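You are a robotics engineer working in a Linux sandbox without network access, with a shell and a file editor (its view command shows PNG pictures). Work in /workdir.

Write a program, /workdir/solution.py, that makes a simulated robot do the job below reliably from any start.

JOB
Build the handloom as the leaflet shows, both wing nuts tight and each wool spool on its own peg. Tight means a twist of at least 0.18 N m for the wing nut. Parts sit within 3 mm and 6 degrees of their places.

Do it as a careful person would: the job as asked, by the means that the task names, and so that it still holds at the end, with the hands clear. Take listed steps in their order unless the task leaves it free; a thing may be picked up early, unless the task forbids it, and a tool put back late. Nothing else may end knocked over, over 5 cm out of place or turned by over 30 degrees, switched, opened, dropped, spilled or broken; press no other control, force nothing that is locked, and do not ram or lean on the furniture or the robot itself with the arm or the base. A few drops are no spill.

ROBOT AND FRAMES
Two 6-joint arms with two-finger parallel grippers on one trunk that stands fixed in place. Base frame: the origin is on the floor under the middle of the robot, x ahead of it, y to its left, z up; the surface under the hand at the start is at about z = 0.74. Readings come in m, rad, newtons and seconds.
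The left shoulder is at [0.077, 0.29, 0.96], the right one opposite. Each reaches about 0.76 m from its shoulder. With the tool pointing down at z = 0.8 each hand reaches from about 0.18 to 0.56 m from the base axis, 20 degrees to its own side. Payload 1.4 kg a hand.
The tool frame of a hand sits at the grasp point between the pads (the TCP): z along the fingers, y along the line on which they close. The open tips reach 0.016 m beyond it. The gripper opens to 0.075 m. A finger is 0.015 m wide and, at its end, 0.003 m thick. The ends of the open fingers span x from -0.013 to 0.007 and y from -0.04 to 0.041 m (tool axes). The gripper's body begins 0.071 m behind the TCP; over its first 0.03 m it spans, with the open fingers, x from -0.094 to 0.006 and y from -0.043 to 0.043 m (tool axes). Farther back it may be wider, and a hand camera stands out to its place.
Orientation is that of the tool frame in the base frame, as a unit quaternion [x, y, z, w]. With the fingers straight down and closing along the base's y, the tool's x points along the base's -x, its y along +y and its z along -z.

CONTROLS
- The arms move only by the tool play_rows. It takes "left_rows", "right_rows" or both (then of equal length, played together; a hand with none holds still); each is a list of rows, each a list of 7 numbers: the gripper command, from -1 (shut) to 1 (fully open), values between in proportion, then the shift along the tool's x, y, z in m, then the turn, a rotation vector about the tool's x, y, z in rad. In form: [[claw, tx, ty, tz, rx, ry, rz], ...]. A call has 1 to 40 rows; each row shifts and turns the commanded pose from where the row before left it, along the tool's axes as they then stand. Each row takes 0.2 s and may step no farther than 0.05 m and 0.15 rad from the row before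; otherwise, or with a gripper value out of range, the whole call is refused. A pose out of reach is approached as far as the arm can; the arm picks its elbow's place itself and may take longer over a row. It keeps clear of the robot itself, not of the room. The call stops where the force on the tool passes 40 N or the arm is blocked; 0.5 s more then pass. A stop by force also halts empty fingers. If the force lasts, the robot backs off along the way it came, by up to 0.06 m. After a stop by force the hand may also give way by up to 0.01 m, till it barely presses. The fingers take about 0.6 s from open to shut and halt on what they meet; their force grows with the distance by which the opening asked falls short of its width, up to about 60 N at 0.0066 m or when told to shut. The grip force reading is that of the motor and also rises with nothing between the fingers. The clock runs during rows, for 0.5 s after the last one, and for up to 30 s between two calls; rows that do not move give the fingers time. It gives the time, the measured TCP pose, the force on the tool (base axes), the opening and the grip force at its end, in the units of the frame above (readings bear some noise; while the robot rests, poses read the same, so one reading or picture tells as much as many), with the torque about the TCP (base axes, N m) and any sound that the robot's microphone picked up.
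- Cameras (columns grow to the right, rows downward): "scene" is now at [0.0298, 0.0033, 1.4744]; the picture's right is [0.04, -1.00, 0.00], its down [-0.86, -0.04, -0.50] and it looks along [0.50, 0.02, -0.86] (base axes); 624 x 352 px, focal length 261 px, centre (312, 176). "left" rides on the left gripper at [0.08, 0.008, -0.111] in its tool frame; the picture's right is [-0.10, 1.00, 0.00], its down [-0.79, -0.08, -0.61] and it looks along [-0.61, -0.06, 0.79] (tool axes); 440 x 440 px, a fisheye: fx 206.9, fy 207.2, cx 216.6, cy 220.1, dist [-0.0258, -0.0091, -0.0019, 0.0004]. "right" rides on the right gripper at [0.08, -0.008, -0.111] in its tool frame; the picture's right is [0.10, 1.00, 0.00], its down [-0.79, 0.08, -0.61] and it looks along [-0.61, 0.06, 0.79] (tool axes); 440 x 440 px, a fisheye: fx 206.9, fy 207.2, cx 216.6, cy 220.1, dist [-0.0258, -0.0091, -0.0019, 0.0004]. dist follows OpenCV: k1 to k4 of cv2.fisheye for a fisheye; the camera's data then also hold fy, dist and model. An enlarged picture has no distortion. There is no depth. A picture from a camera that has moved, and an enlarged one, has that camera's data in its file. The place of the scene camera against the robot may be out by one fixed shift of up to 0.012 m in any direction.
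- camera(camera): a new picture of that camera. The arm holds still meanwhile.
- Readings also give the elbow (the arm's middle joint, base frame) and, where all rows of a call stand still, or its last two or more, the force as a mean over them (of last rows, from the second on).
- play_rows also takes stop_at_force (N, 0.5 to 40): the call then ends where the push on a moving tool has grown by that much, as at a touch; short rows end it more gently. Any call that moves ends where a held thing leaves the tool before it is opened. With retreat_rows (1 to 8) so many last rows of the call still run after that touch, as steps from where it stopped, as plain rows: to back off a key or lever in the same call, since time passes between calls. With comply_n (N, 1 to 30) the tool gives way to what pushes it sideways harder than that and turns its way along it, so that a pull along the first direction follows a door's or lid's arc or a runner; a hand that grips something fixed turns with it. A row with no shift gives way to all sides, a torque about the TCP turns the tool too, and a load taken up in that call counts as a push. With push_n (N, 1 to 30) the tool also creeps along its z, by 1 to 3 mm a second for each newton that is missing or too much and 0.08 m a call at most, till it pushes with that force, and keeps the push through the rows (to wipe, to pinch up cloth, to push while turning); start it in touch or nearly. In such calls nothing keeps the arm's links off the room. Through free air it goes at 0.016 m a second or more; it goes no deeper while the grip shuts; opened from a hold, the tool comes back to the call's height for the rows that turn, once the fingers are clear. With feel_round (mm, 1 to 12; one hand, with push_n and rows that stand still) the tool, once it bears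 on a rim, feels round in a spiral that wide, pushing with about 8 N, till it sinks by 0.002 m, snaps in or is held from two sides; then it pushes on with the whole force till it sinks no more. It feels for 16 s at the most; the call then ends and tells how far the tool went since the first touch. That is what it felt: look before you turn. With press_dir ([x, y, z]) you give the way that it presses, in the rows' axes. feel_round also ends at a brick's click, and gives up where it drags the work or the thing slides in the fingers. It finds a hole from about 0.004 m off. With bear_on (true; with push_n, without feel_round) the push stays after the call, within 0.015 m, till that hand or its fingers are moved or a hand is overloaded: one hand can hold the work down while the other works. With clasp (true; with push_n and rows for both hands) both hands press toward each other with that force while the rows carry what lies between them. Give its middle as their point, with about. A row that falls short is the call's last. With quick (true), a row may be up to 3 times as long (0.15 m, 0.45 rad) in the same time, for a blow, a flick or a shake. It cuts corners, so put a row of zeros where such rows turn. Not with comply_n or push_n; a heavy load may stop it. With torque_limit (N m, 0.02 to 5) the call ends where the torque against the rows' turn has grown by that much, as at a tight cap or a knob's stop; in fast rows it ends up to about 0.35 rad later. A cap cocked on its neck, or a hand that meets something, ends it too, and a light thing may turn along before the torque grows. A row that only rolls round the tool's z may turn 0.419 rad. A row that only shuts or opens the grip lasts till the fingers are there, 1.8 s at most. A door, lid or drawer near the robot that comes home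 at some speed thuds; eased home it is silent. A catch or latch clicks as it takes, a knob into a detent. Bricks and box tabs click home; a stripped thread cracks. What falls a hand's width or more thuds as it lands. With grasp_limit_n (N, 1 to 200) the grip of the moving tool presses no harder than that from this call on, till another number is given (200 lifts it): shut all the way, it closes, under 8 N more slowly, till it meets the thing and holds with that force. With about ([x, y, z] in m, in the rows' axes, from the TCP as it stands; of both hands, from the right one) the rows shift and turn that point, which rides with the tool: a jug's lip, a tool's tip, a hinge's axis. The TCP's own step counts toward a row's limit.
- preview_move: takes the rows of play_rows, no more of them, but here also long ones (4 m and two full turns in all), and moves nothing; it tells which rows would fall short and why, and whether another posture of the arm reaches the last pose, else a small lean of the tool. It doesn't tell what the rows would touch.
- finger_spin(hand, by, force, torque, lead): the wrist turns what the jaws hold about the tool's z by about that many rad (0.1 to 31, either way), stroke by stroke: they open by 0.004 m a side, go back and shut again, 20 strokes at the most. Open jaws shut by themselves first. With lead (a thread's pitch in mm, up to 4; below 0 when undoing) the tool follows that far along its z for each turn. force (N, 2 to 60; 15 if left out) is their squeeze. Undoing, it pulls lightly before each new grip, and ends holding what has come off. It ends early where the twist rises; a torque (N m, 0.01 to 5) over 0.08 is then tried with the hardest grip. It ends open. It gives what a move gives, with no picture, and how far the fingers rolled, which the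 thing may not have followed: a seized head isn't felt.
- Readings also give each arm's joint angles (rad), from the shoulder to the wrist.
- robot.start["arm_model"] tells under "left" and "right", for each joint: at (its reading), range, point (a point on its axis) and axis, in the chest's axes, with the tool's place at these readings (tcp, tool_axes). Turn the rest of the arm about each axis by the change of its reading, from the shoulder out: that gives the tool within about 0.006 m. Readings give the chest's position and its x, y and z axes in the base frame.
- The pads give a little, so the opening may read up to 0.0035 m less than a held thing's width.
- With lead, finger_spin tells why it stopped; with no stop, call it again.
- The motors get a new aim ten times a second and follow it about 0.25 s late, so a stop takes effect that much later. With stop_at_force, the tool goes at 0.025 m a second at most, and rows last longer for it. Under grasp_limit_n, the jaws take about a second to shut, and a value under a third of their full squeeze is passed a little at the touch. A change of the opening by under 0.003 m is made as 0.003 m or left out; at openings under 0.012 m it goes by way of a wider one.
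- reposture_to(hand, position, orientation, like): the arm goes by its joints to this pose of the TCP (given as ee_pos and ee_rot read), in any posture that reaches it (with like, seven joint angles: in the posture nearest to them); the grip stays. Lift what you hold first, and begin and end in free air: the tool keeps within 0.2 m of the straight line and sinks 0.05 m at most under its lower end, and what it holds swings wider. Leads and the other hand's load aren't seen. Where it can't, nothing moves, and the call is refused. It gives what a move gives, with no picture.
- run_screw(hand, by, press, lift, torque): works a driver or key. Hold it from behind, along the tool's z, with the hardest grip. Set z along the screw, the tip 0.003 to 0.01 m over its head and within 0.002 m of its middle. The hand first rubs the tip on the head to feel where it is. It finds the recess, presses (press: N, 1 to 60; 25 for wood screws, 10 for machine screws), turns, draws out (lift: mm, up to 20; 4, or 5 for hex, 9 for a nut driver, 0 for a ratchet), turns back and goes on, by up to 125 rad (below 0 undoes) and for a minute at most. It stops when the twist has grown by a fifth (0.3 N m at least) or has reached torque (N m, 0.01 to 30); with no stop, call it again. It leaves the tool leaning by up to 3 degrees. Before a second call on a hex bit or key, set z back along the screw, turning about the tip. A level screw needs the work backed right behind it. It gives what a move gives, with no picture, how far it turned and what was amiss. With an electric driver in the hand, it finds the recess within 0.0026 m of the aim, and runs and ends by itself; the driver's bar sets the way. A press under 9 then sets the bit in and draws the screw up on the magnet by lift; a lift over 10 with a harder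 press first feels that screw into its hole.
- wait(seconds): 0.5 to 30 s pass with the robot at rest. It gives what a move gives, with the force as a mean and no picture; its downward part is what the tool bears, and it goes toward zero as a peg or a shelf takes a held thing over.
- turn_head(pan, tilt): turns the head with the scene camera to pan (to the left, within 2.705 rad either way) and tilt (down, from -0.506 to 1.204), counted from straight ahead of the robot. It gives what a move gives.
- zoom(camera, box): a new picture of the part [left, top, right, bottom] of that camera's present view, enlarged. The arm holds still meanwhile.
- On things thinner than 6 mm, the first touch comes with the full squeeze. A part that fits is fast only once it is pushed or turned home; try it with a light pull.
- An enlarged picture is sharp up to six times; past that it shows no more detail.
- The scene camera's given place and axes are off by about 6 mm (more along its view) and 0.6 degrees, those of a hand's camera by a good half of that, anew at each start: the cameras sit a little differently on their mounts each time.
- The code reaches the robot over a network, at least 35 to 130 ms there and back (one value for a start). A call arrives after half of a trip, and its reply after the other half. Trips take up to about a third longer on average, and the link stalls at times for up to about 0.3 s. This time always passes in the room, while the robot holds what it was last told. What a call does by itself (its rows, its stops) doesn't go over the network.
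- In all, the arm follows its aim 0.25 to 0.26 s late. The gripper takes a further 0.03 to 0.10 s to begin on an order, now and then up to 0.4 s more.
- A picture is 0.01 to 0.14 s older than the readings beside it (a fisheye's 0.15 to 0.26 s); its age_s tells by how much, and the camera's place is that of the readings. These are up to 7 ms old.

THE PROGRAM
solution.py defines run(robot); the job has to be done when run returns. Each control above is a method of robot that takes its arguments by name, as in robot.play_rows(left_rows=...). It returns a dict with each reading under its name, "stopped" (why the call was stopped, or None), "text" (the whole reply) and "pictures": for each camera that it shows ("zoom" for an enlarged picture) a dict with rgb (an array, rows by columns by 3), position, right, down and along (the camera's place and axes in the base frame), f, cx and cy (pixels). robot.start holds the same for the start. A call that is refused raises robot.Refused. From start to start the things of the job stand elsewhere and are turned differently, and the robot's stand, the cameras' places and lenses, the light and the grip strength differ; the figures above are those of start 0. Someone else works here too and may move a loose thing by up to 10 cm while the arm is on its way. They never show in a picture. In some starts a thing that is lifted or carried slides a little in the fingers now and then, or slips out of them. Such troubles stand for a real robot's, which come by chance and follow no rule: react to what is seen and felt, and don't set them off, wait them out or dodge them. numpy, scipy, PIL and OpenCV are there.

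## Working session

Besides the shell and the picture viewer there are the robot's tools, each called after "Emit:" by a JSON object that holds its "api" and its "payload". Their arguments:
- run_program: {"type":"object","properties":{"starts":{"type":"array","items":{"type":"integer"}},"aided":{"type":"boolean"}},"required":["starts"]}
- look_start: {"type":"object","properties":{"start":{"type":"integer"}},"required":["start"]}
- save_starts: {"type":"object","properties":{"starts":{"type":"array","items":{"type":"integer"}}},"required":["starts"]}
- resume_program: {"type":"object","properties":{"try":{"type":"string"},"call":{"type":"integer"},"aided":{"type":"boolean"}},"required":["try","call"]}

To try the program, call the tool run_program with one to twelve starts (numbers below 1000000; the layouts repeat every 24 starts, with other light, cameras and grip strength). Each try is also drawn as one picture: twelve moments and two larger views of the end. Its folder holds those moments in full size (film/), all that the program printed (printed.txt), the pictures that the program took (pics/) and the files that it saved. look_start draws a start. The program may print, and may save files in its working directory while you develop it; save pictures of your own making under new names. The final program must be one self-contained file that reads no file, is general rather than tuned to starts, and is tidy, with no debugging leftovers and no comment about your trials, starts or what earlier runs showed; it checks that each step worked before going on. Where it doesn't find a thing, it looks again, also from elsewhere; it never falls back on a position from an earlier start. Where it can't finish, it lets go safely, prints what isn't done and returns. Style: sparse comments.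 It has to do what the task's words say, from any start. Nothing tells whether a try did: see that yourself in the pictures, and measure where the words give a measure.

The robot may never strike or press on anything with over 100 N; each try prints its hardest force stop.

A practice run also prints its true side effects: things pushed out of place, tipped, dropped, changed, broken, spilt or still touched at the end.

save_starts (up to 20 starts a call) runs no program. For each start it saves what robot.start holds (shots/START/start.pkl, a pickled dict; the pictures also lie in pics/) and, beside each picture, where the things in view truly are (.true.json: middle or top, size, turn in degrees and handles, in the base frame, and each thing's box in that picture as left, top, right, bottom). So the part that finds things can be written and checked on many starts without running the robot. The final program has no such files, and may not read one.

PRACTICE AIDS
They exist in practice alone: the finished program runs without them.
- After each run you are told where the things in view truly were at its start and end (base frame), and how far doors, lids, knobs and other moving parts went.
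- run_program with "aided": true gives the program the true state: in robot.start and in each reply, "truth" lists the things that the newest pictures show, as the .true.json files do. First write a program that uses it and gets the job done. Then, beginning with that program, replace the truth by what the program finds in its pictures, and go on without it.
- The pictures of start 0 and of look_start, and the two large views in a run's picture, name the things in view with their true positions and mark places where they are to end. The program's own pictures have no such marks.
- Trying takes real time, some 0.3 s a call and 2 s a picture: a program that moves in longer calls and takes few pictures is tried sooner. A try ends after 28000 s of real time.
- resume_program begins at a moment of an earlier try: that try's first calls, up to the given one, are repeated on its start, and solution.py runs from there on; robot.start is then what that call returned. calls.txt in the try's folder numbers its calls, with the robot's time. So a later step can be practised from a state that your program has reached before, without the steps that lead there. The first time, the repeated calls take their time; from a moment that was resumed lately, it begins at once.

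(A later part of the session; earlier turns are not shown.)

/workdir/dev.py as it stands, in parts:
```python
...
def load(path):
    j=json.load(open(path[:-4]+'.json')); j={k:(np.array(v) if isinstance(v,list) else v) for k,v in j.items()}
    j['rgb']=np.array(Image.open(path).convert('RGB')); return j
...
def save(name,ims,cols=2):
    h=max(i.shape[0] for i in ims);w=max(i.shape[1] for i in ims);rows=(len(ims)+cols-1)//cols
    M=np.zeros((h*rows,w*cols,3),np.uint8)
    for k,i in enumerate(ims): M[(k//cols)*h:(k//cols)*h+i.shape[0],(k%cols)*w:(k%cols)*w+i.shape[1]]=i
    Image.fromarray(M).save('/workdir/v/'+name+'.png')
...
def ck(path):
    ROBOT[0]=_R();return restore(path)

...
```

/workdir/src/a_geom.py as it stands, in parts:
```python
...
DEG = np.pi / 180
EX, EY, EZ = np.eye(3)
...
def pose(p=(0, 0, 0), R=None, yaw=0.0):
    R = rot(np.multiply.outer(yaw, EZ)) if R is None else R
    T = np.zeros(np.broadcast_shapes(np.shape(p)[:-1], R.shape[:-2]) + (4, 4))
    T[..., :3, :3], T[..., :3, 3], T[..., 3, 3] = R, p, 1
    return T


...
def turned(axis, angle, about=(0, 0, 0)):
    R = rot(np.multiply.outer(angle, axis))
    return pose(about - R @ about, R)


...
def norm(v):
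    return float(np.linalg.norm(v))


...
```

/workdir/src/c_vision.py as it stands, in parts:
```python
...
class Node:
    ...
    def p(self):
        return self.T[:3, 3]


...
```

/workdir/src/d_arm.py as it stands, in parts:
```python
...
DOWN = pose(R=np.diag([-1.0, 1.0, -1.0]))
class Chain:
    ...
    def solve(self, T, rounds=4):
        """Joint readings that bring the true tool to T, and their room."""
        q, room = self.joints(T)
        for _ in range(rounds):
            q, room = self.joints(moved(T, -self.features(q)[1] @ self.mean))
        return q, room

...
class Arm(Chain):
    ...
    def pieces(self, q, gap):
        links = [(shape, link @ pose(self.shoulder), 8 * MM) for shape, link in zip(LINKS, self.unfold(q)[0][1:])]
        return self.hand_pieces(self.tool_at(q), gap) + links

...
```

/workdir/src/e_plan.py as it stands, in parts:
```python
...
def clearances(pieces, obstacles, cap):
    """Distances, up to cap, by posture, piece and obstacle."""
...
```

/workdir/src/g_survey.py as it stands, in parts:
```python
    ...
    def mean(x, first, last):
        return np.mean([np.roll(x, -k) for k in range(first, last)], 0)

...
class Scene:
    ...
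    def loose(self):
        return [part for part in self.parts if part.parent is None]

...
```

View /workdir/runs/037_start37/o/0309.jpg

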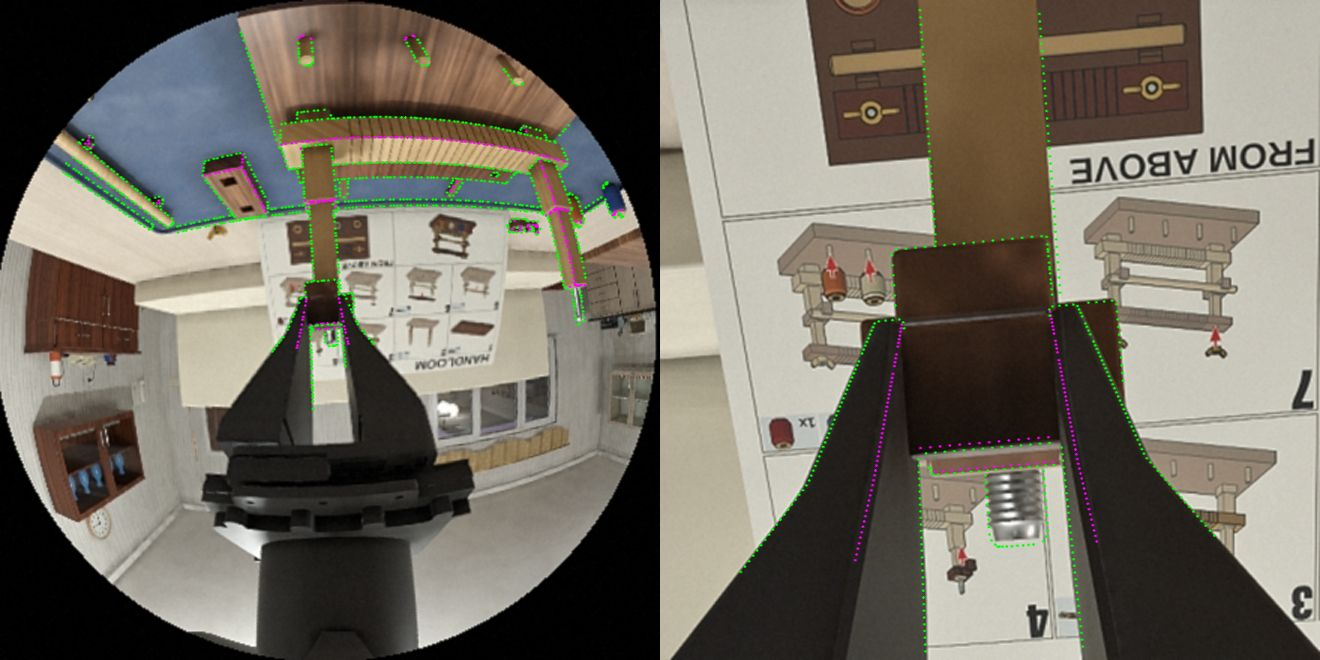

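```bash
cd /workdir; cat dev.py; cat py; cat /tmp/p.py; ls runs/037_start37/*.pkl | tail -14 | tr '\n' ' '; cat /tmp/ed.py
```

```text
import glob, json, pickle, sys, time
for _f in sorted(glob.glob('/workdir/src/*.py')):
    exec(compile(open(_f).read(),_f,'exec'))
from PIL import Image
np.set_printoptions(precision=2,suppress=True,linewidth=170)
def load(path):
    j=json.load(open(path[:-4]+'.json')); j={k:(np.array(v) if isinstance(v,list) else v) for k,v in j.items()}
    j['rgb']=np.array(Image.open(path).convert('RGB')); return j
def draw(view,nodes,blockers=(),scale=2,spacing=3):
    im=cv2.resize(view.rgb.astype(np.uint8),None,fx=scale,fy=scale,interpolation=cv2.INTER_CUBIC)
    for node,P,T,w in outline(view,nodes,blockers,spacing):
        uv=(view.project(apply(node.T,P))+0.5)*scale-0.5
        for (u,v),k in zip(uv,w): cv2.circle(im,(int(round(u*16)),int(round(v*16))),14,(0,255,0) if k==1 else (255,0,255),-1,cv2.LINE_AA,4)
    return im
def save(name,ims,cols=2):
    h=max(i.shape[0] for i in ims);w=max(i.shape[1] for i in ims);rows=(len(ims)+cols-1)//cols
    M=np.zeros((h*rows,w*cols,3),np.uint8)
    for k,i in enumerate(ims): M[(k//cols)*h:(k//cols)*h+i.shape[0],(k%cols)*w:(k%cols)*w+i.shape[1]]=i
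    Image.fromarray(M).save('/workdir/v/'+name+'.png')
_d,_s=draw,save
_h=open('/workdir/hook.py').read();exec(compile(_h[:_h.index("SAVE=dict")],'hook','exec'));draw2=draw;draw,save=_d,_s
def raw(path):
    root,memo=pickle.load(open(path,'rb'))
    job,arm,vs,target=unflat(root,memo);views=[]
    for d in vs:
        v=object.__new__(View);v.__dict__.update(d);v.rgb=v.rgb.astype(np.float32);v.maps={};views.append(v)
    for a in job.arms:
        for n,(s,_,_) in zip(a.body,[(FINGERS[x][k],0,0) for k in (0,1) for x in (1,-1)]): n.shape=s
    return job,arm,views,target
class _R: calls=0
def ck(path):
    ROBOT[0]=_R();return restore(path)

def shot_things(s):
    th={}
    for c in ['scene','left','right']:
        for t in json.load(open(f'/workdir/shots/{s}/pics/000_{c}.true.json'))['things']: th[(t['name'],tuple(t['centre']))]=t
    return list(th.values())
def shot_job(s):
    r=_R();r.start=pickle.load(open(f'/workdir/shots/{s}/start.pkl','rb'));job=Job(r);truth_world(job,shot_things(s))
    for a in job.arms: a.update(a.joints(a.home)[0]);a.parked=True
    return job
Scene.note=lambda s,*a:print(*[x*1e3 if isinstance(x,(np.ndarray,np.floating)) else x for x in a])
#!/bin/bash
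cd /workdir; PYTHONPATH=/workdir:$PYTHONPATH OMP_NUM_THREADS=1 OPENBLAS_NUM_THREADS=1 exec python3 "$@"
# dry planning of the whole job: no robot
from dev import *
V=len(sys.argv)<3
def mock(job):
    travel=job.travel
    def follow(a,p):
        if len(p)>3 and sys._getframe(2).f_code.co_name in('travel','withdraw'):
            d=clearance(a,np.array([a.q]+list(p)),job.obstacles(a.held))
            if d.min()<min(d[0],d[-1],0.012)-0.002 or (sys._getframe(2).f_code.co_name=='withdraw' and d[-1]<0.012): print('   tight',sys._getframe(2).f_code.co_name,job.undone()[0].name,(d*1e3).round().astype(int).tolist()[:40])
        a.update(p[-1])
    def put(arm,T): arm.update(arm.postures(T[None])[0])
    for a in job.arms:
        a.go_home=lambda a=a:setattr(a,'parked',True)
        a.follow=lambda p,a=a:follow(a,p)
        def jaws(g,a=a,**k): a.gap=min(g,.075);a.update(a.q)
        a.jaws=a.unclamp=jaws
    def take(arm,part,grasp,way):
        travel(arm,backed(part.T@grasp.T,way,BACK_OFF),grasp.gap);put(arm,part.T@grasp.T);arm.jaws(grasp.width-.0005)
        part.ride(arm.tool);part.local=inv(grasp.square);arm.held=part
    def lower(arm,seat,slot=None):
        T=job.base.T@seat@inv(arm.held.local)
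        if not arm.bound: travel(arm,raised(T,slot.top if slot else .03))
        put(arm,T);arm.bound=slot
    job.take,job.lower=take,lower;job.look=lambda *a,**k:None
    job.inspect=lambda arm,part:setattr(part,'doubted',False)
def dry(s):
    job=shot_job(s);out=[];t0=time.time()
    notes=[];job.note=lambda *a:(notes.append(a),V and Scene.note(job,*a))
    mock(job)
    def do(slot,label):
        txt=label+':';t1=time.time()
        try:
            for k in range(5):
                if slot.part: break
                job.work_on(slot) if any(map(slot.suits,job.parts)) else (_ for _ in ()).throw(Setback('missing'))
                job.work_on(slot)
            txt+='>'.join(n[2][0]+n[3]+('s'+n[8][5:] if float(n[8][5:])>1 else '')+('('+n[4]+')' if n[1]!=slot.name else '') for n in notes if n[0]=='plan')
            if not slot.part: txt+='LOOP'
            if slot.kind.name=='nut' and slot.part:
                nut=slot.part;w,_=job.wrench(nut);side,lean,h,n=job.next_stroke(nut,w,None,False);ok=np.isfinite(w)
                txt+='(t%d %s%d n%d any %d)'%([n for n in notes if n[0]=='deliver'][-1][2],'lr'[side],lean,n,ok.any((0,2)).sum()*5)
        except Setback as e:
            txt+='FAIL '+str(e)
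            for a in job.arms:
                if a.held: a.held.ride(None);a.held=None
                a.bound=None;a.update(a.joints(a.home)[0]);a.parked=True
        if not slot.part:
            ps=[p for p in job.parts if slot.suits(p)]
            if ps: ps[0].T=job.base.T@slot.seats[0];job.seat(ps[0],slot)
        if slot.part: slot.part.tight=True
        notes.clear();out.append(txt+(' %.0fs'%(time.time()-t1) if time.time()-t1>15 else ''))
    for slot in job.slots:
        if slot.name=='red spool':
            rs=job.slots[5];rod=rs.part;rod.ride(None);rod.slot=rs.part=None;rod.T=pose((0,.003,0))@rod.T;do(rs,'ROD')
        do(slot,''.join(w[:3] for w in slot.name.split()))
    print('==',s,(job.base.p[:2]*1e3).round(),'%.0f s'%(time.time()-t0),' '.join(o for o in out if V or 'FAIL' in o or 'LOOP' in o or o.endswith('s')),flush=True)
if __name__=='__main__':
    for s in map(int,sys.argv[1:]): dry(s)
runs/037_start37/ck551.pkl runs/037_start37/ck568.pkl runs/037_start37/ck575.pkl runs/037_start37/ck582.pkl runs/037_start37/ck589.pkl runs/037_start37/ck596.pkl runs/037_start37/ck603.pkl runs/037_start37/ck610.pkl runs/037_start37/ck617.pkl runs/037_start37/ck624.pkl runs/037_start37/ck631.pkl runs/037_start37/ck638.pkl runs/037_start37/ck64.pkl runs/037_start37/ck91.pkl def sub(path,a,b):
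    path='/workdir/src/'+path if '/' not in path else path
    s=open(path).read(); assert s.count(a)==1,(path,s.count(a),a); open(path,'w').write(s.replace(a,b))
```

View /workdir/runs/037_start37/o/0568_s.jpg

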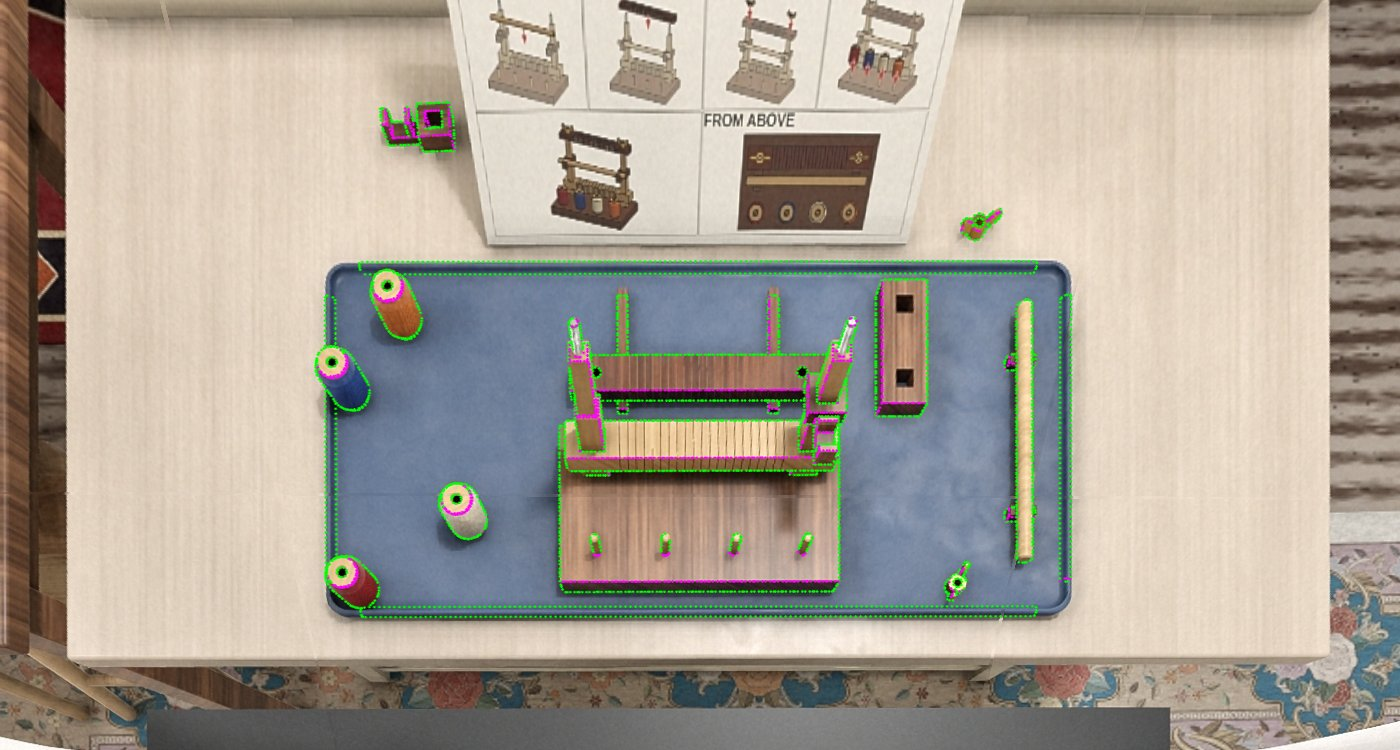

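```bash
cd /workdir; cat > /tmp/reach.py <<'E'
from dev import *
job=ck('runs/037_start37/ck568.pkl');arm=job.arms[0]
print(arm.shoulder,arm.low,arm.high,arm.points,arm.wrist,arm.tip)
b=[p for p in job.loose() if p.name=='bracket'][0];print(b.T)
# furthest x reachable at y=0.25,z for each (lean, roll)
for z in (0.748,0.756):
  print('z',z)
  for roll in (0,30,60,90,120,150,180):
    row=[]
    for lean in (30,40,50,55,60,65,70):
        T=np.array([pose((x,0.25,z))@turned(EY,-lean*DEG)@DOWN@turned(EZ,roll*DEG)@pose((0,0,-.014)) for x in np.arange(.6,.85,.004)])
        Q,room=arm.solve(T)
        ok=room>0;ok2=room>-0.12
        d=clearances(arm.pieces(Q,np.full(len(Q),0.02)),[job.table],0.02).min((1,2))
        i=np.flatnonzero(ok)[-1] if ok.any() else 0;i2=np.flatnonzero(ok2)[-1] if ok2.any() else 0
        row.append('%3d/%3d(%3d)'%(600+4*i,600+4*i2,d[i]*1e3))
    print(roll,row)
E
./py /tmp/reach.py
```

```text
[0.06 0.3  0.96] [-2.44 -1.4   0.17 -1.49  0.17 -1.92] [2.88 1.92 2.91 1.49 2.97 1.92] [[0.06 0.3  0.92]
 [0.08 0.3  0.96]
 [0.08 0.3  1.22]
 [0.33 0.3  1.28]
 [0.4  0.3  1.32]
 [0.43 0.3  1.28]] [0.4  0.3  1.28] [[ 0.   -0.    1.    0.57]
 [ 0.    1.    0.    0.3 ]
 [-1.    0.    0.    1.24]
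 [ 0.    0.    0.    1.  ]]
[[ 0.05  1.   -0.    0.77]
 [-1.    0.05  0.    0.22]
 [ 0.    0.    1.    0.74]
 [ 0.    0.    0.    1.  ]]
z 0.748
0 ['688/696(  4)', '728/736(  4)', '768/772(  3)', '784/788( -1)', '796/804(-16)', '808/816(-22)', '816/824(-22)']
30 ['692/700(  2)', '732/740(  0)', '768/776( -1)', '784/788( -1)', '796/804( -5)', '808/816(-19)', '816/824(-22)']
60 ['704/708(  0)', '740/748( -1)', '776/780( -2)', '788/796( -3)', '800/808( -4)', '808/816( -4)', '816/824( -7)']
90 ['720/728(  1)', '756/764(  0)', '788/792( -1)', '800/804( -2)', '808/816( -3)', '816/820( -3)', '816/824( -9)']
120 ['708/748(  1)', '672/780(  0)', '616/804(-11)', '600/816(-21)', '600/824(-22)', '600/828(-22)', '600/828(-22)']
150 ['600/600(  2)', '600/600( -6)', '600/600(-22)', '600/600(-22)', '600/600(-22)', '600/600(-22)', '600/600(-22)']
180 ['600/600(  5)', '600/600( -1)', '600/600(-22)', '600/600(-22)', '600/600(-22)', '600/600(-22)', '600/600(-22)']
z 0.756
0 ['688/696( 12)', '728/736( 12)', '768/772( 11)', '784/788(  6)', '796/804( -8)', '808/816(-22)', '816/824(-22)']
30 ['692/696( 10)', '732/740(  8)', '768/776(  6)', '784/792(  6)', '796/804(  2)', '808/816(-11)', '816/824(-22)']
60 ['704/708(  8)', '740/748(  6)', '776/784(  5)', '788/796(  4)', '800/808(  3)', '812/816(  3)', '816/824(  0)']
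90 ['720/728(  9)', '756/764(  7)', '788/796(  6)', '800/808(  5)', '808/816(  4)', '816/824(  4)', '820/828( -1)']
120 ['708/748(  9)', '672/780(  7)', '616/808( -3)', '600/816(-13)', '600/824(-21)', '600/828(-22)', '600/832(-22)']
150 ['600/600( 10)', '600/600(  1)', '600/600(-19)', '600/600(-22)', '600/600(-22)', '600/600(-22)', '600/600(-22)']
180 ['600/600( 13)', '600/600(  6)', '600/600(-14)', '600/600(-22)', '600/600(-22)', '600/600(-22)', '600/600(-22)']
```

```bash
cd /workdir; cat > /tmp/yaw.py <<'E'
import sys,glob,pickle,numpy as np
w=lambda a,p:(a+p/2)%p-p/2
for R in sys.argv[1:]:
  for d in sorted(glob.glob(f'/workdir/runs/{R}_start*')):
    out=[]
    for f in sorted(glob.glob(d+'/o/*_s.pkl')):
        tr=pickle.load(open(f,'rb'))[-1] or []
        base=[t for t in tr if 'base' in t['name']]
        posts=sorted([t for t in tr if 'post' in t['name']],key=lambda t:-t['centre'][1]);rod=[t for t in tr if 'rod' in t['name']]
        br=sorted([t for t in tr if 'bracket' in t['name']],key=lambda t:-t['centre'][1])
        if len(posts)==2 and rod and rod[0]['centre'][2]>0.8 and base and len(br)==2:
            b=base[0]
            s='%s P%s B%s by%s r%.1f'%(f[-10:-6],[round(w(t['yaw']-b['yaw'],90)) for t in posts],[round(w(t['yaw']-b['yaw'],90)) for t in br],[round((t['centre'][1]-b['centre'][1])*1e3) for t in br],(rod[0]['centre'][1]-b['centre'][1])*1e3)
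            if not out or out[-1][5:]!=s[5:]: out.append(s)
    print(d[-10:],' | '.join(out))
print(tr[:3])
E
./py /tmp/yaw.py 036 037
```

```text
36_start12 
36_start13 
36_start16 
36_start18 
036_start2 
36_start20 
36_start21 
036_start3 
036_start4 
036_start5 
036_start7 
036_start8 
37_start27 
37_start28 
37_start31 
37_start32 
37_start35 
37_start36 
37_start37 
37_start38 
37_start40 
37_start41 
37_start44 
37_start45 
[{'name': 'loom post', 'centre': [0.42, -0.09, 0.851], 'size': [0.026, 0.026, 0.198], 'yaw': -92.0, 'tilt': 0, 'foot_top_z': [0.752, 0.95]}, {'name': 'forked bracket', 'centre': [0.403, -0.089, 0.867], 'size': [0.032, 0.066, 0.021], 'yaw': -92.0, 'tilt': 4, 'foot_top_z': [0.854, 0.88]}, {'name': 'loom post', 'centre': [0.421, 0.11, 0.851], 'size': [0.026, 0.026, 0.198], 'yaw': -91.0, 'tilt': 0, 'foot_top_z': [0.752, 0.95]}]
```

```bash
cd /workdir; cat > /tmp/yaw.py <<'E'
import sys,glob,pickle,numpy as np
w=lambda a,p:(a+p/2)%p-p/2
for R in sys.argv[1:]:
  for d in sorted(glob.glob(f'/workdir/runs/{R}_start*')):
    out=[]
    for f in sorted(glob.glob(d+'/o/*_s.pkl')):
        tr=pickle.load(open(f,'rb'))[-1] or []
        posts=sorted([t for t in tr if 'post' in t['name']],key=lambda t:-t['centre'][1]);rod=[t for t in tr if 'rod' in t['name']]
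        br=sorted([t for t in tr if 'bracket' in t['name']],key=lambda t:-t['centre'][1])
        if len(posts)==2 and rod and rod[0]['centre'][2]>0.8 and len(br)==2:
            dd=np.subtract(posts[0]['centre'],posts[1]['centre']);a=-np.degrees(np.arctan2(dd[0],dd[1]));m=np.mean([p['centre'] for p in posts],0);u=dd/np.linalg.norm(dd)
            s='%s P%s B%s t%s r%.1f'%(f[-10:-6],[round(w(t['yaw']-a,90)) for t in posts],[round(w(t['yaw']-a,90)) for t in br],[t['tilt'] for t in br],(rod[0]['centre']-m)@u*1e3)
            if not out or out[-1][5:]!=s[5:]: out.append(s)
    print(d[-10:],' | '.join(out).replace(', ',','))
print([t['name'] for t in tr])
E
./py /tmp/yaw.py 036 037; ls runs/037_start45; cat runs/037_start45/printed.txt
```

```text
36_start12 
36_start13 
36_start16 
36_start18 
036_start2 
36_start20 
36_start21 
036_start3 
036_start4 
036_start5 
036_start7 
036_start8 
37_start27 0533 P[0,0] B[0,0] t[4,4] r0.0 | 0846 P[-1,0] B[-1,0] t[4,4] r5.0 | 0907 P[-1,0] B[-1,0] t[4,4] r2.0 | 1339 P[0,-1] B[0,-1] t[4,4] r2.1
37_start28 0561 P[0,0] B[0,0] t[4,4] r0.0 | 0913 P[-1,0] B[-1,0] t[4,4] r6.0 | 1435 P[0,0] B[0,0] t[4,4] r-0.3
37_start31 0784 P[-1,0] B[-1,0] t[4,4] r2.0 | 0837 P[-1,0] B[-1,0] t[4,4] r1.0 | 1282 P[-1,-2] B[-1,-2] t[4,4] r-1.0 | 1407 P[-1,-1] B[-1,-1] t[4,4] r-1.0
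37_start32 0756 P[-1,0] B[-1,0] t[4,4] r3.0 | 0799 P[-1,0] B[-1,0] t[4,4] r-0.0 | 1217 P[-1,-2] B[-1,-2] t[4,4] r-1.0
37_start35 0494 P[0,0] B[0,0] t[3,3] r-492.0 | 0570 P[0,0] B[0,0] t[4,4] r1.0 | 0957 P[-1,0] B[-1,0] t[4,4] r3.5 | 1367 P[-1,-2] B[-1,-2] t[4,4] r1.5
37_start36 0847 P[-1,0] B[-1,0] t[4,4] r0.5 | 1302 P[-1,-1] B[-1,-1] t[4,4] r0.5
37_start37 
37_start38 0799 P[-1,0] B[-1,0] t[4,4] r3.0 | 1267 P[-1,-2] B[-1,-2] t[4,4] r0.0
37_start40 0850 P[-1,1] B[-1,1] t[4,4] r0.5 | 0907 P[-1,1] B[-1,1] t[4,4] r-2.5 | 1367 P[-1,-1] B[-1,-1] t[4,4] r-1.0
37_start41 0478 P[0,0] B[0,0] t[4,4] r2.0 | 0876 P[-1,0] B[-1,0] t[4,4] r3.0 | 1410 P[-1,-2] B[-1,-2] t[4,4] r-0.2
37_start44 0424 P[0,0] B[0,0] t[4,4] r-1.0 | 0781 P[-1,0] B[-1,0] t[4,4] r2.0 | 1299 P[-1,-1] B[-1,-1] t[4,4] r-0.7
37_start45 1132 P[-1,-2] B[-1,-2] t[4,4] r-0.2
['loom post', 'forked bracket', 'loom post', 'forked bracket', 'thick lower beam', 'heddle rod', 'dark top beam', 'red wool spool', 'blue wool spool', 'cream wool spool', 'orange wool spool', 'wing nut', 'wing nut']
calls.txt
ck1069.pkl
ck1075.pkl
ck108.pkl
ck1089.pkl
ck1107.pkl
ck1121.pkl
ck1132.pkl
ck1153.pkl
ck1199.pkl
ck1202.pkl
ck1217.pkl
ck1244.pkl
ck1262.pkl
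ck135.pkl
ck164.pkl
ck240.pkl
ck260.pkl
ck289.pkl
ck304.pkl
ck332.pkl
ck352.pkl
ck386.pkl
ck393.pkl
ck411.pkl
ck42.pkl
ck452.pkl
ck469.pkl
ck493.pkl
ck61.pkl
ck751.pkl
ck759.pkl
ck776.pkl
ck796.pkl
ck91.pkl
film
film.png
log.txt
o
pics
printed.txt
solution.py
[] 2 1299
```

```bash
cd /workdir; ls runs/037_start28/pics | head; ls runs/037_start28/pics | wc -l; ./L 037 28 440 960 170 | grep -vE "move|loom|look|round|heading" | head -90
```

```text
000_left.json
000_left.png
000_right.json
000_right.png
000_scene.json
000_scene.png
004_scene.json
004_scene.png
005_zoom.json
005_zoom.png
1482
440 locate base 0.90 0.90 [2.5 -0.3] -0.1
440 ends 1.95 0.0
444 locate base 0.88 0.88 [1.5 0.26] -0.1
444 ends 0.73 0.0
444 steer [-1.39 -0.67 -3.09]
448 locate base 0.89 0.89 [2.09 0.27] -0.1
448 ends 0.60 0.0
448 steer [-0.24 -0.23 -0.67]
449 gap 0.0129 14.0
453 locate base 0.90 0.90 [2.43 0.35] -0.1
453 ends 0.60 -1.0
453 deliver 0.0 0
459 locate base 0.64 0.68 [-2.15 -2.24] -2.5
459 ends 0.78 0.0
464 locate base 0.67 0.68 [4.03 2.27] 1.9
464 ends 1.07 -0.5
464 steer [0.75 0.71 -0.63]
469 locate base 0.52 0.52 [4.13 1.01] 1.9
469 ends 1.44 0.0
469 gate 13.000000000000002 1.7852691029350287 7.13529730225948
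474 locate base 0.62 0.62 [-1.38 -2.54] 0.5
474 ends 1.71 0.0
474 down 1.6917227639721941 3.1589936476261737
479 locate base 0.60 0.60 [1.62 -2.07] 0.8
479 ends 1.39 0.0
479 down 1.3292134590566074 3.262233997529451
486 locate base 0.86 0.86 [-0.72 -2.16] 0.4
486 ends 4.59 0.0
486 inspect [-0.58 0.79 0.86] [0.5, 0.3, 0.2] 0.92 347
486 plan top beam right 0.0 top beam [521.94 -35.44 754.05] [0 0 8.18] [0 537.3 -843.39] skew 0 0
493 steer [-1.89 2.53 -1.09]
496 steer [-0.69 -1.58 -3.84]
499 steer [1.7 -0.39 -0.29]
502 steer [-0.15 0.45 -0.73]
503 gap 0.0333 34.0
507 locate base 0.84 0.84 [1.73 -0.16] 0.1
507 deliver 0.0 0
512 locate base 0.87 0.87 [2. 0.06] -0.1
517 locate base 0.85 0.85 [1.19 -0.31] 0.2
517 steer [1.22 1.8 4.33]
522 locate base 0.86 0.86 [1.45 0.03] 0.0
522 steer [0.79 0.17 5.65]
527 locate base 0.88 0.88 [1.39 0.19] -0.1
527 steer [0.66 0.59 3.68]
532 locate base 0.87 0.87 [1.12 0.14] -0.1
532 steer [-1.12 1.03 2.32]
537 locate base 0.89 0.89 [1.57 0.18] -0.0
537 gate 29.0 0.6740675577531411 21.737457343909195
542 locate base 0.89 0.89 [1.5 0.28] -0.1
542 down 0.8105079912818137 0.283449181000095
548 locate base 0.74 0.74 [1.44 0.29] -0.3
548 inspect [-0.67 0.55 -0.37] [0.0, 0.1, -0.1] 0.89 513
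548 plan left wing nut right 1.3 nut [527.42 -283.21 746.39] [0 0 13.5] [0 737.28 -675.59] skew 0 0
552 find nut 0.55 [563.0, -337.0, 755.0, 0]
552 SETBACK left wing nut the nut is not where it was
561 locate tray 0.81 0.81 [0.04 0.11] -0.0
561 locate base 0.93 0.93 [0.11 -0.06] -0.1
561 ends 1.53 0.0
561 find nut 0.76 [582.0, -360.0, 755.0, 0]
561 plan left wing nut right 2.0 nut [582.24 -360.46 746.] [0 0 13.5] [0 537.3 -843.39] skew 0 0
568 steer [-0.15 0.14 -3.15]
571 steer [2.1 -0.81 1.11]
574 steer [-0.43 -0.7 0.34]
575 gap 0.0392 41.0
578 deliver 0.0 5
584 steer [1.11 -0.41 2.33]
587 steer [0.6 0.33 2.92]
590 steer [0.8 -0.89 1.81]
593 steer [0.61 -0.05 0.82]
596 gate 4.500000000000001 0.23447028282751034 -0.11864067892264352
602 inspect [0.08 -0.18 0] [-0.0, 0.2, 0.2] 0.87 211
609 steer [-0.96 1.38 -3.83]
612 steer [0.27 -0.46 -1.37]
614 stroke right n 21 turn -105 to go 5.9 gap 15.5 15.5 idle 0.09 [0.02]
622 steer [-0.56 2.74 -0.68]
625 steer [0.63 1.52 3.64]
628 steer [1.08 0.06 -0.3]
630 stroke right n 18 turn -90 to go 5.6 gap 39.2 39.2 idle 0.08 [-0.04]
637 stroke right n 20 turn -100 to go 5.4 gap 15.5 15.5 idle 0.09 [0.02]
644 stroke right n 15 turn -75 to go 5.0 gap 39.2 39.2 idle 0.08 [-0.03]
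651 stroke right n 19 turn -95 to go 4.7 gap 15.5 15.5 idle 0.07 [-0.02]
658 stroke right n 18 turn -90 to go 4.4 gap 39.2 39.2 idle 0.08 [0.07]
665 stroke right n 17 turn -85 to go 4.0 gap 15.5 14.8 idle 0.07 [-0.02]
672 stroke right n 20 turn -100 to go 3.8 gap 39.2 39.2 idle 0.06 [-0.02]
679 stroke right n 18 turn -90 to go 3.5 gap 15.5 14.8 idle 0.06 [-0.02]
686 stroke right n 20 turn -100 to go 3.3 gap 39.2 39.2 idle 0.06 [0.02]
693 stroke right n 18 turn -90 to go 2.9 gap 15.5 14.8 idle 0.07 [0.01]
700 stroke right n 20 turn -100 to go 2.6 gap 39.2 39.2 idle 0.07 [0.01]
707 stroke right n 18 turn -90 to go 2.3 gap 15.5 14.8 idle 0.07 [-0.02]
714 stroke right n 20 turn -100 to go 2.2 gap 38.9 38.9 idle 0.07 [-0.01]
```

```bash
cd /workdir; ./L 037 28 714 930 150 | grep -E "stroke|inspect|ends" | head -50; python3 - <<'E'
from PIL import Image
import glob
fs=sorted(glob.glob('runs/037_start28/o/0[6-8]??.jpg'))
sel=[f for f in fs if int(f[-8:-4]) in (612,635,663,691,719,747,775,803)] 
print([f[-8:-4] for f in fs])
E
```

```text
714 stroke right n 20 turn -100 to go 2.2 gap 38.9 38.9 idle 0.07 [-0.01]
729 stroke right n 18 turn -90 to go 1.8 gap 15.5 14.8 idle 0.07 [0.04, 0.02, 0.04, 0.04, 0.06, 0.01, 0.05, 0.02, -0.01]
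745 stroke right n 20 turn -100 to go 1.7 gap 39.2 39.2 idle 0.07 [0.08, 0.02, 0.05, 0.05, 0.04, 0.05, 0.08, 0.08, 0.02, 0.01]
761 stroke right n 19 turn -95 to go 1.3 gap 15.5 14.8 idle 0.07 [0.04, 0.06, 0.08, 0.06, 0.12, 0.02, 0.02, -0.02, -0.01, 0.02]
781 stroke right n 22 turn -110 to go 1.3 gap 39.2 39.2 idle 0.07 [0.06, 0.12, 0.05, 0.08, 0.06, 0.05, 0.08, 0.04, 0.06, 0.01, -0.01]
796 stroke right n 18 turn -90 to go 0.9 gap 15.5 15.5 idle 0.07 [0.04, 0.1, 0.06, 0.04, 0.06, 0.04, 0.06, -0.02, -0.02]
819 stroke right n 16 turn -80 to go 0.8 gap 39.2 39.2 idle 0.07 [0.04, 0.02, 0.04, 0.04, 0.05, 0.04, 0.04, 0.02]
838 stroke right n 19 turn -95 to go 0.5 gap 15.5 15.5 idle 0.07 [0.02, 0.06, 0.06, 0.05, 0.04, 0.05, 0.04, 0.04, -0.02, -0.01]
860 stroke right n 19 turn -95 to go 0.5 gap 39.2 39.2 idle 0.07 [0.08, 0.04, 0.04, 0.04, 0.08, 0.04, 0.04, 0.04, 0.01, 0.01]
881 stroke right n 17 turn -85 to go 0.1 gap 15.5 15.5 idle 0.07 [0.05, 0.04, 0.06, 0.04, 0.02, 0.02, 0.02, 0.04, 0.02]
893 stroke right n 19 turn -23 to go 0.1 gap 39.2 39.2 idle 0.07 [0.1, 0.3, 0.38]
899 inspect [0.53 0.38 0] [-0.8, 0.1, 1.5] 0.78 203
904 ends 4.72 6.0
904 inspect [-0.37 6.8 0.51] [0.1, 0.1, 0.1] 0.79 340
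913 ends 1.46 0.0
919 ends 1.15 -0.5
923 ends 0.81 0.5
927 ends 0.84 0.0
['0602', '0606', '0609', '0612', '0619', '0622', '0625', '0628', '0635', '0642', '0649', '0656', '0663', '0670', '0677', '0684', '0691', '0698', '0705', '0712', '0719', '0734', '0750', '0766', '0769', '0786', '0801', '0804', '0807', '0810', '0824', '0827', '0843', '0846', '0849', '0865', '0868', '0871', '0886', '0889', '0899']
```

```bash
cd /workdir; python3 - <<'E'
from PIL import Image
sel=['0612','0656','0684','0712','0750','0786','0827','0871','0889']
M=Image.new('RGB',(1980,1980))
for k,s in enumerate(sel):
    M.paste(Image.open(f'runs/037_start28/o/{s}.jpg').crop((0,0,660,660)),((k%3)*660,(k//3)*660))
M.resize((1650,1650),Image.LANCZOS).save('v/rodwalk.png')
E
```

```text
(no output)
```

View /workdir/v/rodwalk.png

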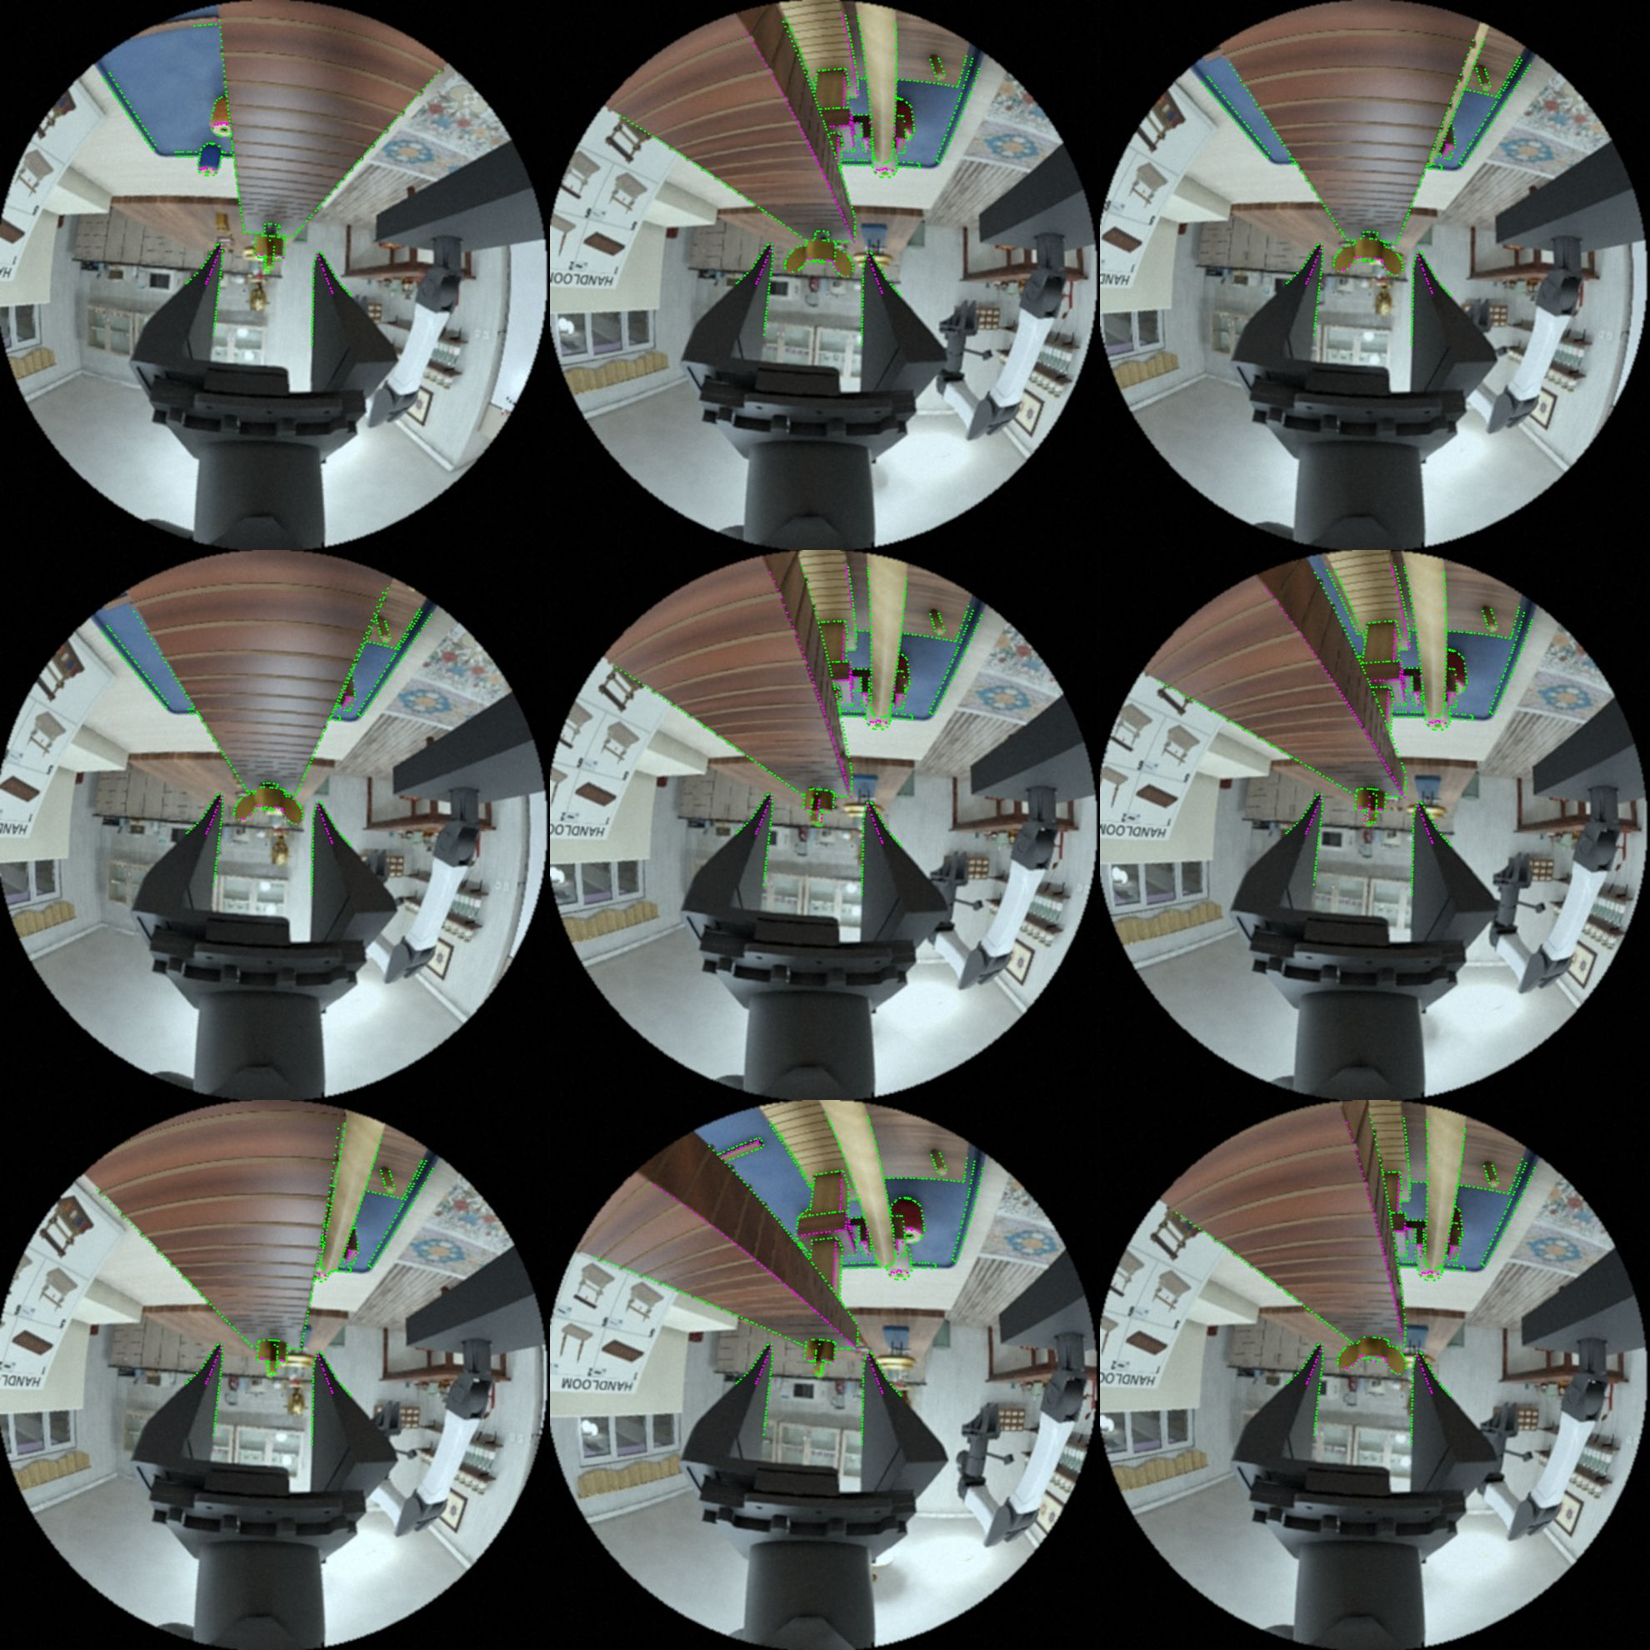

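```bash
cd /workdir; ./L 037 28 913 1010 200 | grep -vE "loom|locate" | head -50; echo; ./L 037 41 876 1010 200 | grep -E "down|inspect|SETB|plan|gap [0-9]\.|held" | head -50
```

```text
913 ends 1.46 0.0
913 plan heddle rod left 0.1 rod [398.11 -31.2 870.76] [0 -20 -0.58] [0 -87.16 -996.19] skew 0 0
916 move l 41 miss [-1.5 -0.7 1.7 -0.1 -0.1 -0.2] F [0.41, -0.41, 2.51] gap 26.3
919 ends 1.15 -0.5
919 look l agree 0.92 tool [2. 0.4 0.7 0 0.2 -0.1] base [-0.22 0.21] rod 230/0.93 d[-0.3 0.5 0 0 0 0]est-true [12.8 3.3 0.7] tilt 45.1/66
920 move l 10 miss [0.5 0.5 2. 0.1 -0.1 0.1] F [-0.56, -1.05, 2.41] gap 26.3
923 ends 0.81 0.5
923 look l agree 0.95 tool [-1.1 -1.2 0.2 0 0 -0.2] base [0.4 -0.11] rod 247/0.96 d[0.2 -0.5 0 0 0 0]est-true [13. 2.8 0.7] tilt 45.1/66
923 steer [0.82 0.1 -2.3]
924 move l 9 miss [-0.5 0.4 0.6 0 -0.1 0.3] F [-0.92, -0.24, 2.02] gap 26.3
927 ends 0.84 0.0
927 look l agree 0.96 tool [0 -0.2 -0.3 0 0 0] base [-0.24 -0.19] rod 254/0.92 d[-0.2 0 0 0 0 0]est-true [12.8 2.8 0.7] tilt 45.1/66
927 steer [0.34 -0.33 -0.3]
928 gap 0.0126 14.0
928 deliver 0.0 0
932 ends 1.65 -0.5
932 look l agree 0.93 tool [0 -0.2 -0.2 0.1 -0.1 0] base [-0.14 0.05] held 189/0.95 d[0.4 0 1.4 0.1 -0.2 0.1] est-true [13.7 3.1 -0.5] tilt 45.4/66
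933 move l 3 miss [-1.3 0.5 -1.6 0.1 0 -0.4] F [-1.93, 7.97, -0.16] gap 12.6
937 ends 1.64 0.0
937 look l agree 0.92 tool [1.2 1.9 -0.1 0 -0.1 0.4] base [-0.14 -0.01] held 188/0.94 d[0 0 -0.1 0 0.1 0] est-true [13. 2.6 -0.3] tilt 45.3/66
937 down 2.450469349348138 -0.23775974462891813
938 move l 1 miss [-0.5 1.5 -1.3 0.2 0.1 0.2] F [-0.8, 5.38, -0.2] gap 12.6
942 ends 1.64 0.0
942 look l agree 0.92 tool [0.2 0 -0.1 0 0 0] base [-0.07 -0.21] held 187/0.94 d[0 0 -0.1 0 0 0] est-true [13.7 2.7 -0.1] tilt 45.2/67
942 down 1.8122129167898455 -0.1266168383616817
943 move l 1 miss [-0.2 1. -1.2 0 0.1 0.1] F [-1.44, 7.45, -0.39] gap 12.6
947 ends 1.64 0.0
947 look l agree 0.92 tool [0 0.1 -0.1 0 0 0] base [0.02 0.1] held 189/0.94 d[0 0 -0.1 0 0 0] est-true [13.6 3.1 0] tilt 45.2/67
947 down 1.1048289102391173 -0.14018433960127918
950 move l 10 miss [-1.7 -0.6 -5.7 0.4 0.5 -0.2] F [0.55, 0.76, -3.24] gap 26.6
952 move l 40 miss [-0.5 0.3 -1.3 -0.1 0.1 0.2] F [0.92, 3.43, 1.63] gap 26.6
954 move r 32 miss [-0.3 0.7 0.1 0.4 0.2 0] F [0.81, 1.35, 2.54] gap 56.2
957 ends 4.53 0.0
957 look r agree 0.90 tool [0.1 0.1 -0.1 0 -0.1 -0.1] base [0.57 0.15] rod 337/0.84 d[0.6 0.1 -0.2 0.2 0.2 0.1]est-true [14.5 3. 0] tilt 45.2/66
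957 inspect [0.08 0.8 -0.26] [0.2, 0.2, 0.1] 0.84 337
957 plan right wing nut right 1.3 nut [399.81 -245.3 745.8] [0 0 13.5] [0 300.71 -953.72] skew 0 1
959 move r 32 miss [0.6 1.2 1. 0.1 0 0.1] F [0.49, -0.53, 2.7] gap 53.3
961 look r agree 0.91 tool [-2.9 -2.2 -0.7 -0.1 0.3 -0.4] base [-0.21 -0.14] nut 212/0.93 d[0.2 -0.2 0 0 0 0.1]est-true [16. 2.5 -0.9] tilt 0.1/0
962 move r 10 miss [0 0.7 0.7 0.1 0 0] F [0.77, -0.51, 2.48] gap 53.3
964 look r agree 0.90 tool [-0.8 -0.5 0.2 0 0 -0.1] base [-0.12 -0.19] nut 225/0.91 d[0 -0.2 0 0 0 0.1]est-true [16.1 2.2 -0.9] tilt 0.1/0
964 steer [0.97 -0.5 -0.91]
965 move r 9 miss [-0.7 0.4 0.1 0.1 -0.1 0] F [0.4, -0.39, 2.81] gap 53.3
967 look r agree 0.89 tool [-0.3 -0.4 -0.1 -0.1 0 0] base [-0.06 0.02] nut 232/0.91 d[-0.1 -0.1 0 0 0 0]est-true [16. 2.2 -0.9] tilt 0.1/0
967 steer [1.07 -0.13 -0.1]
968 gap 0.0392 41.0
969 move r 11 miss [-1.2 -0.3 -3. -0.2 0.4 -0.1] F [-0.48, -0.73, -4.36] gap 39.2
971 look r agree 0.90 tool [0.3 0.9 -0.6 0.1 0 0] base [-0.2 0.02] held 205/0.95 d[0.3 0 -0.1 0.1 0.7 -0.1] est-true [15.9 2.4 -0.5] tilt 0.8/0
971 deliver 0.2 6
972 move r 3 miss [-1.2 -0.5 -2.4 -0.1 0.3 -0.2] F [-0.43, 0.07, -4.04] gap 39.2
974 move r 55 miss [0.4 0.1 -1. 0 -0.2 -0.3] F [-7.41, -3.1, -3.83] gap 39.2

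876 plan heddle rod right 0.2 rod [399.05 23.02 869.98] [0 20 0.01] [0 -216.44 -976.3] skew 0 0
895 gap 0.0126 14.0
899 look r agree 0.87 tool [0.1 -0.1 -0.2 -0.1 0.1 0] base [0.06 0.13] held 231/0.36 d[0 0 0 0 0 0] est-true [16.1 -93.5 -0.9] tilt 45.2/66 ['rod 0.36']
899 SETBACK heddle rod the rod has shifted in the fingers
917 inspect [0.51 2.81 -0.74] [0.5, 0.1, 0.3] 0.85 335
917 SETBACK heddle rod the heddle rod is not in its seat
926 plan heddle rod right 0.3 rod [399.28 23.18 869.64] [0 -20 -0.79] [0 43.62 -999.05] skew 0 0
945 gap 0.0126 14.0
949 look r agree 0.90 tool [0.2 0 -0.1 0 0 0] base [-0.06 0.08] held 204/0.80 d[0 -0.1 -0.3 0 -0.7 0] est-true [14.3 9.2 -0.1] tilt 30.0/66
954 look r agree 0.90 tool [1.3 -1.1 0.1 -0.1 -0.1 -0.2] base [-0.09 0.18] held 204/0.82 d[-0.5 -0.1 -0.2 0 -0.3 0.1] est-true [14.2 10.2 0.4] tilt 30.2/67
954 down 3.4798734112299146 1.677306032759951
963 inspect [0.62 3.3 -0.44] [0.3, 0.0, 0.0] 0.83 310
963 SETBACK heddle rod the heddle rod is not in its seat
972 plan heddle rod right 0.1 rod [399.42 23.58 869.97] [0 0 -0.58] [0 -87.16 -996.19] skew 0 0
987 gap 0.0126 14.0
991 look r agree 0.95 tool [0 -0.1 0 0 0 0] base [-0.09 -0.06] held 218/0.97 d[0 0 -0.4 -0.1 -0.1 -0.1] est-true [13.9 10.4 0.3] tilt 45.2/66
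996 look r agree 0.95 tool [0 0.6 -0.8 -0.1 0 0.1] base [0.1 0.15] held 218/0.97 d[0 0 -0.5 -0.1 -0.2 0] est-true [14.1 11. 0.9] tilt 45.2/67
996 down 1.09324781133262 1.1777024429252547
1006 inspect [0.5 0.3 -0.75] [0.2, -0.0, -0.1] 0.87 319
1006 plan right wing nut right 1.3 nut [334.64 -213.55 745.92] [0 0 13.5] [0 300.71 -953.72] skew 0 1
```

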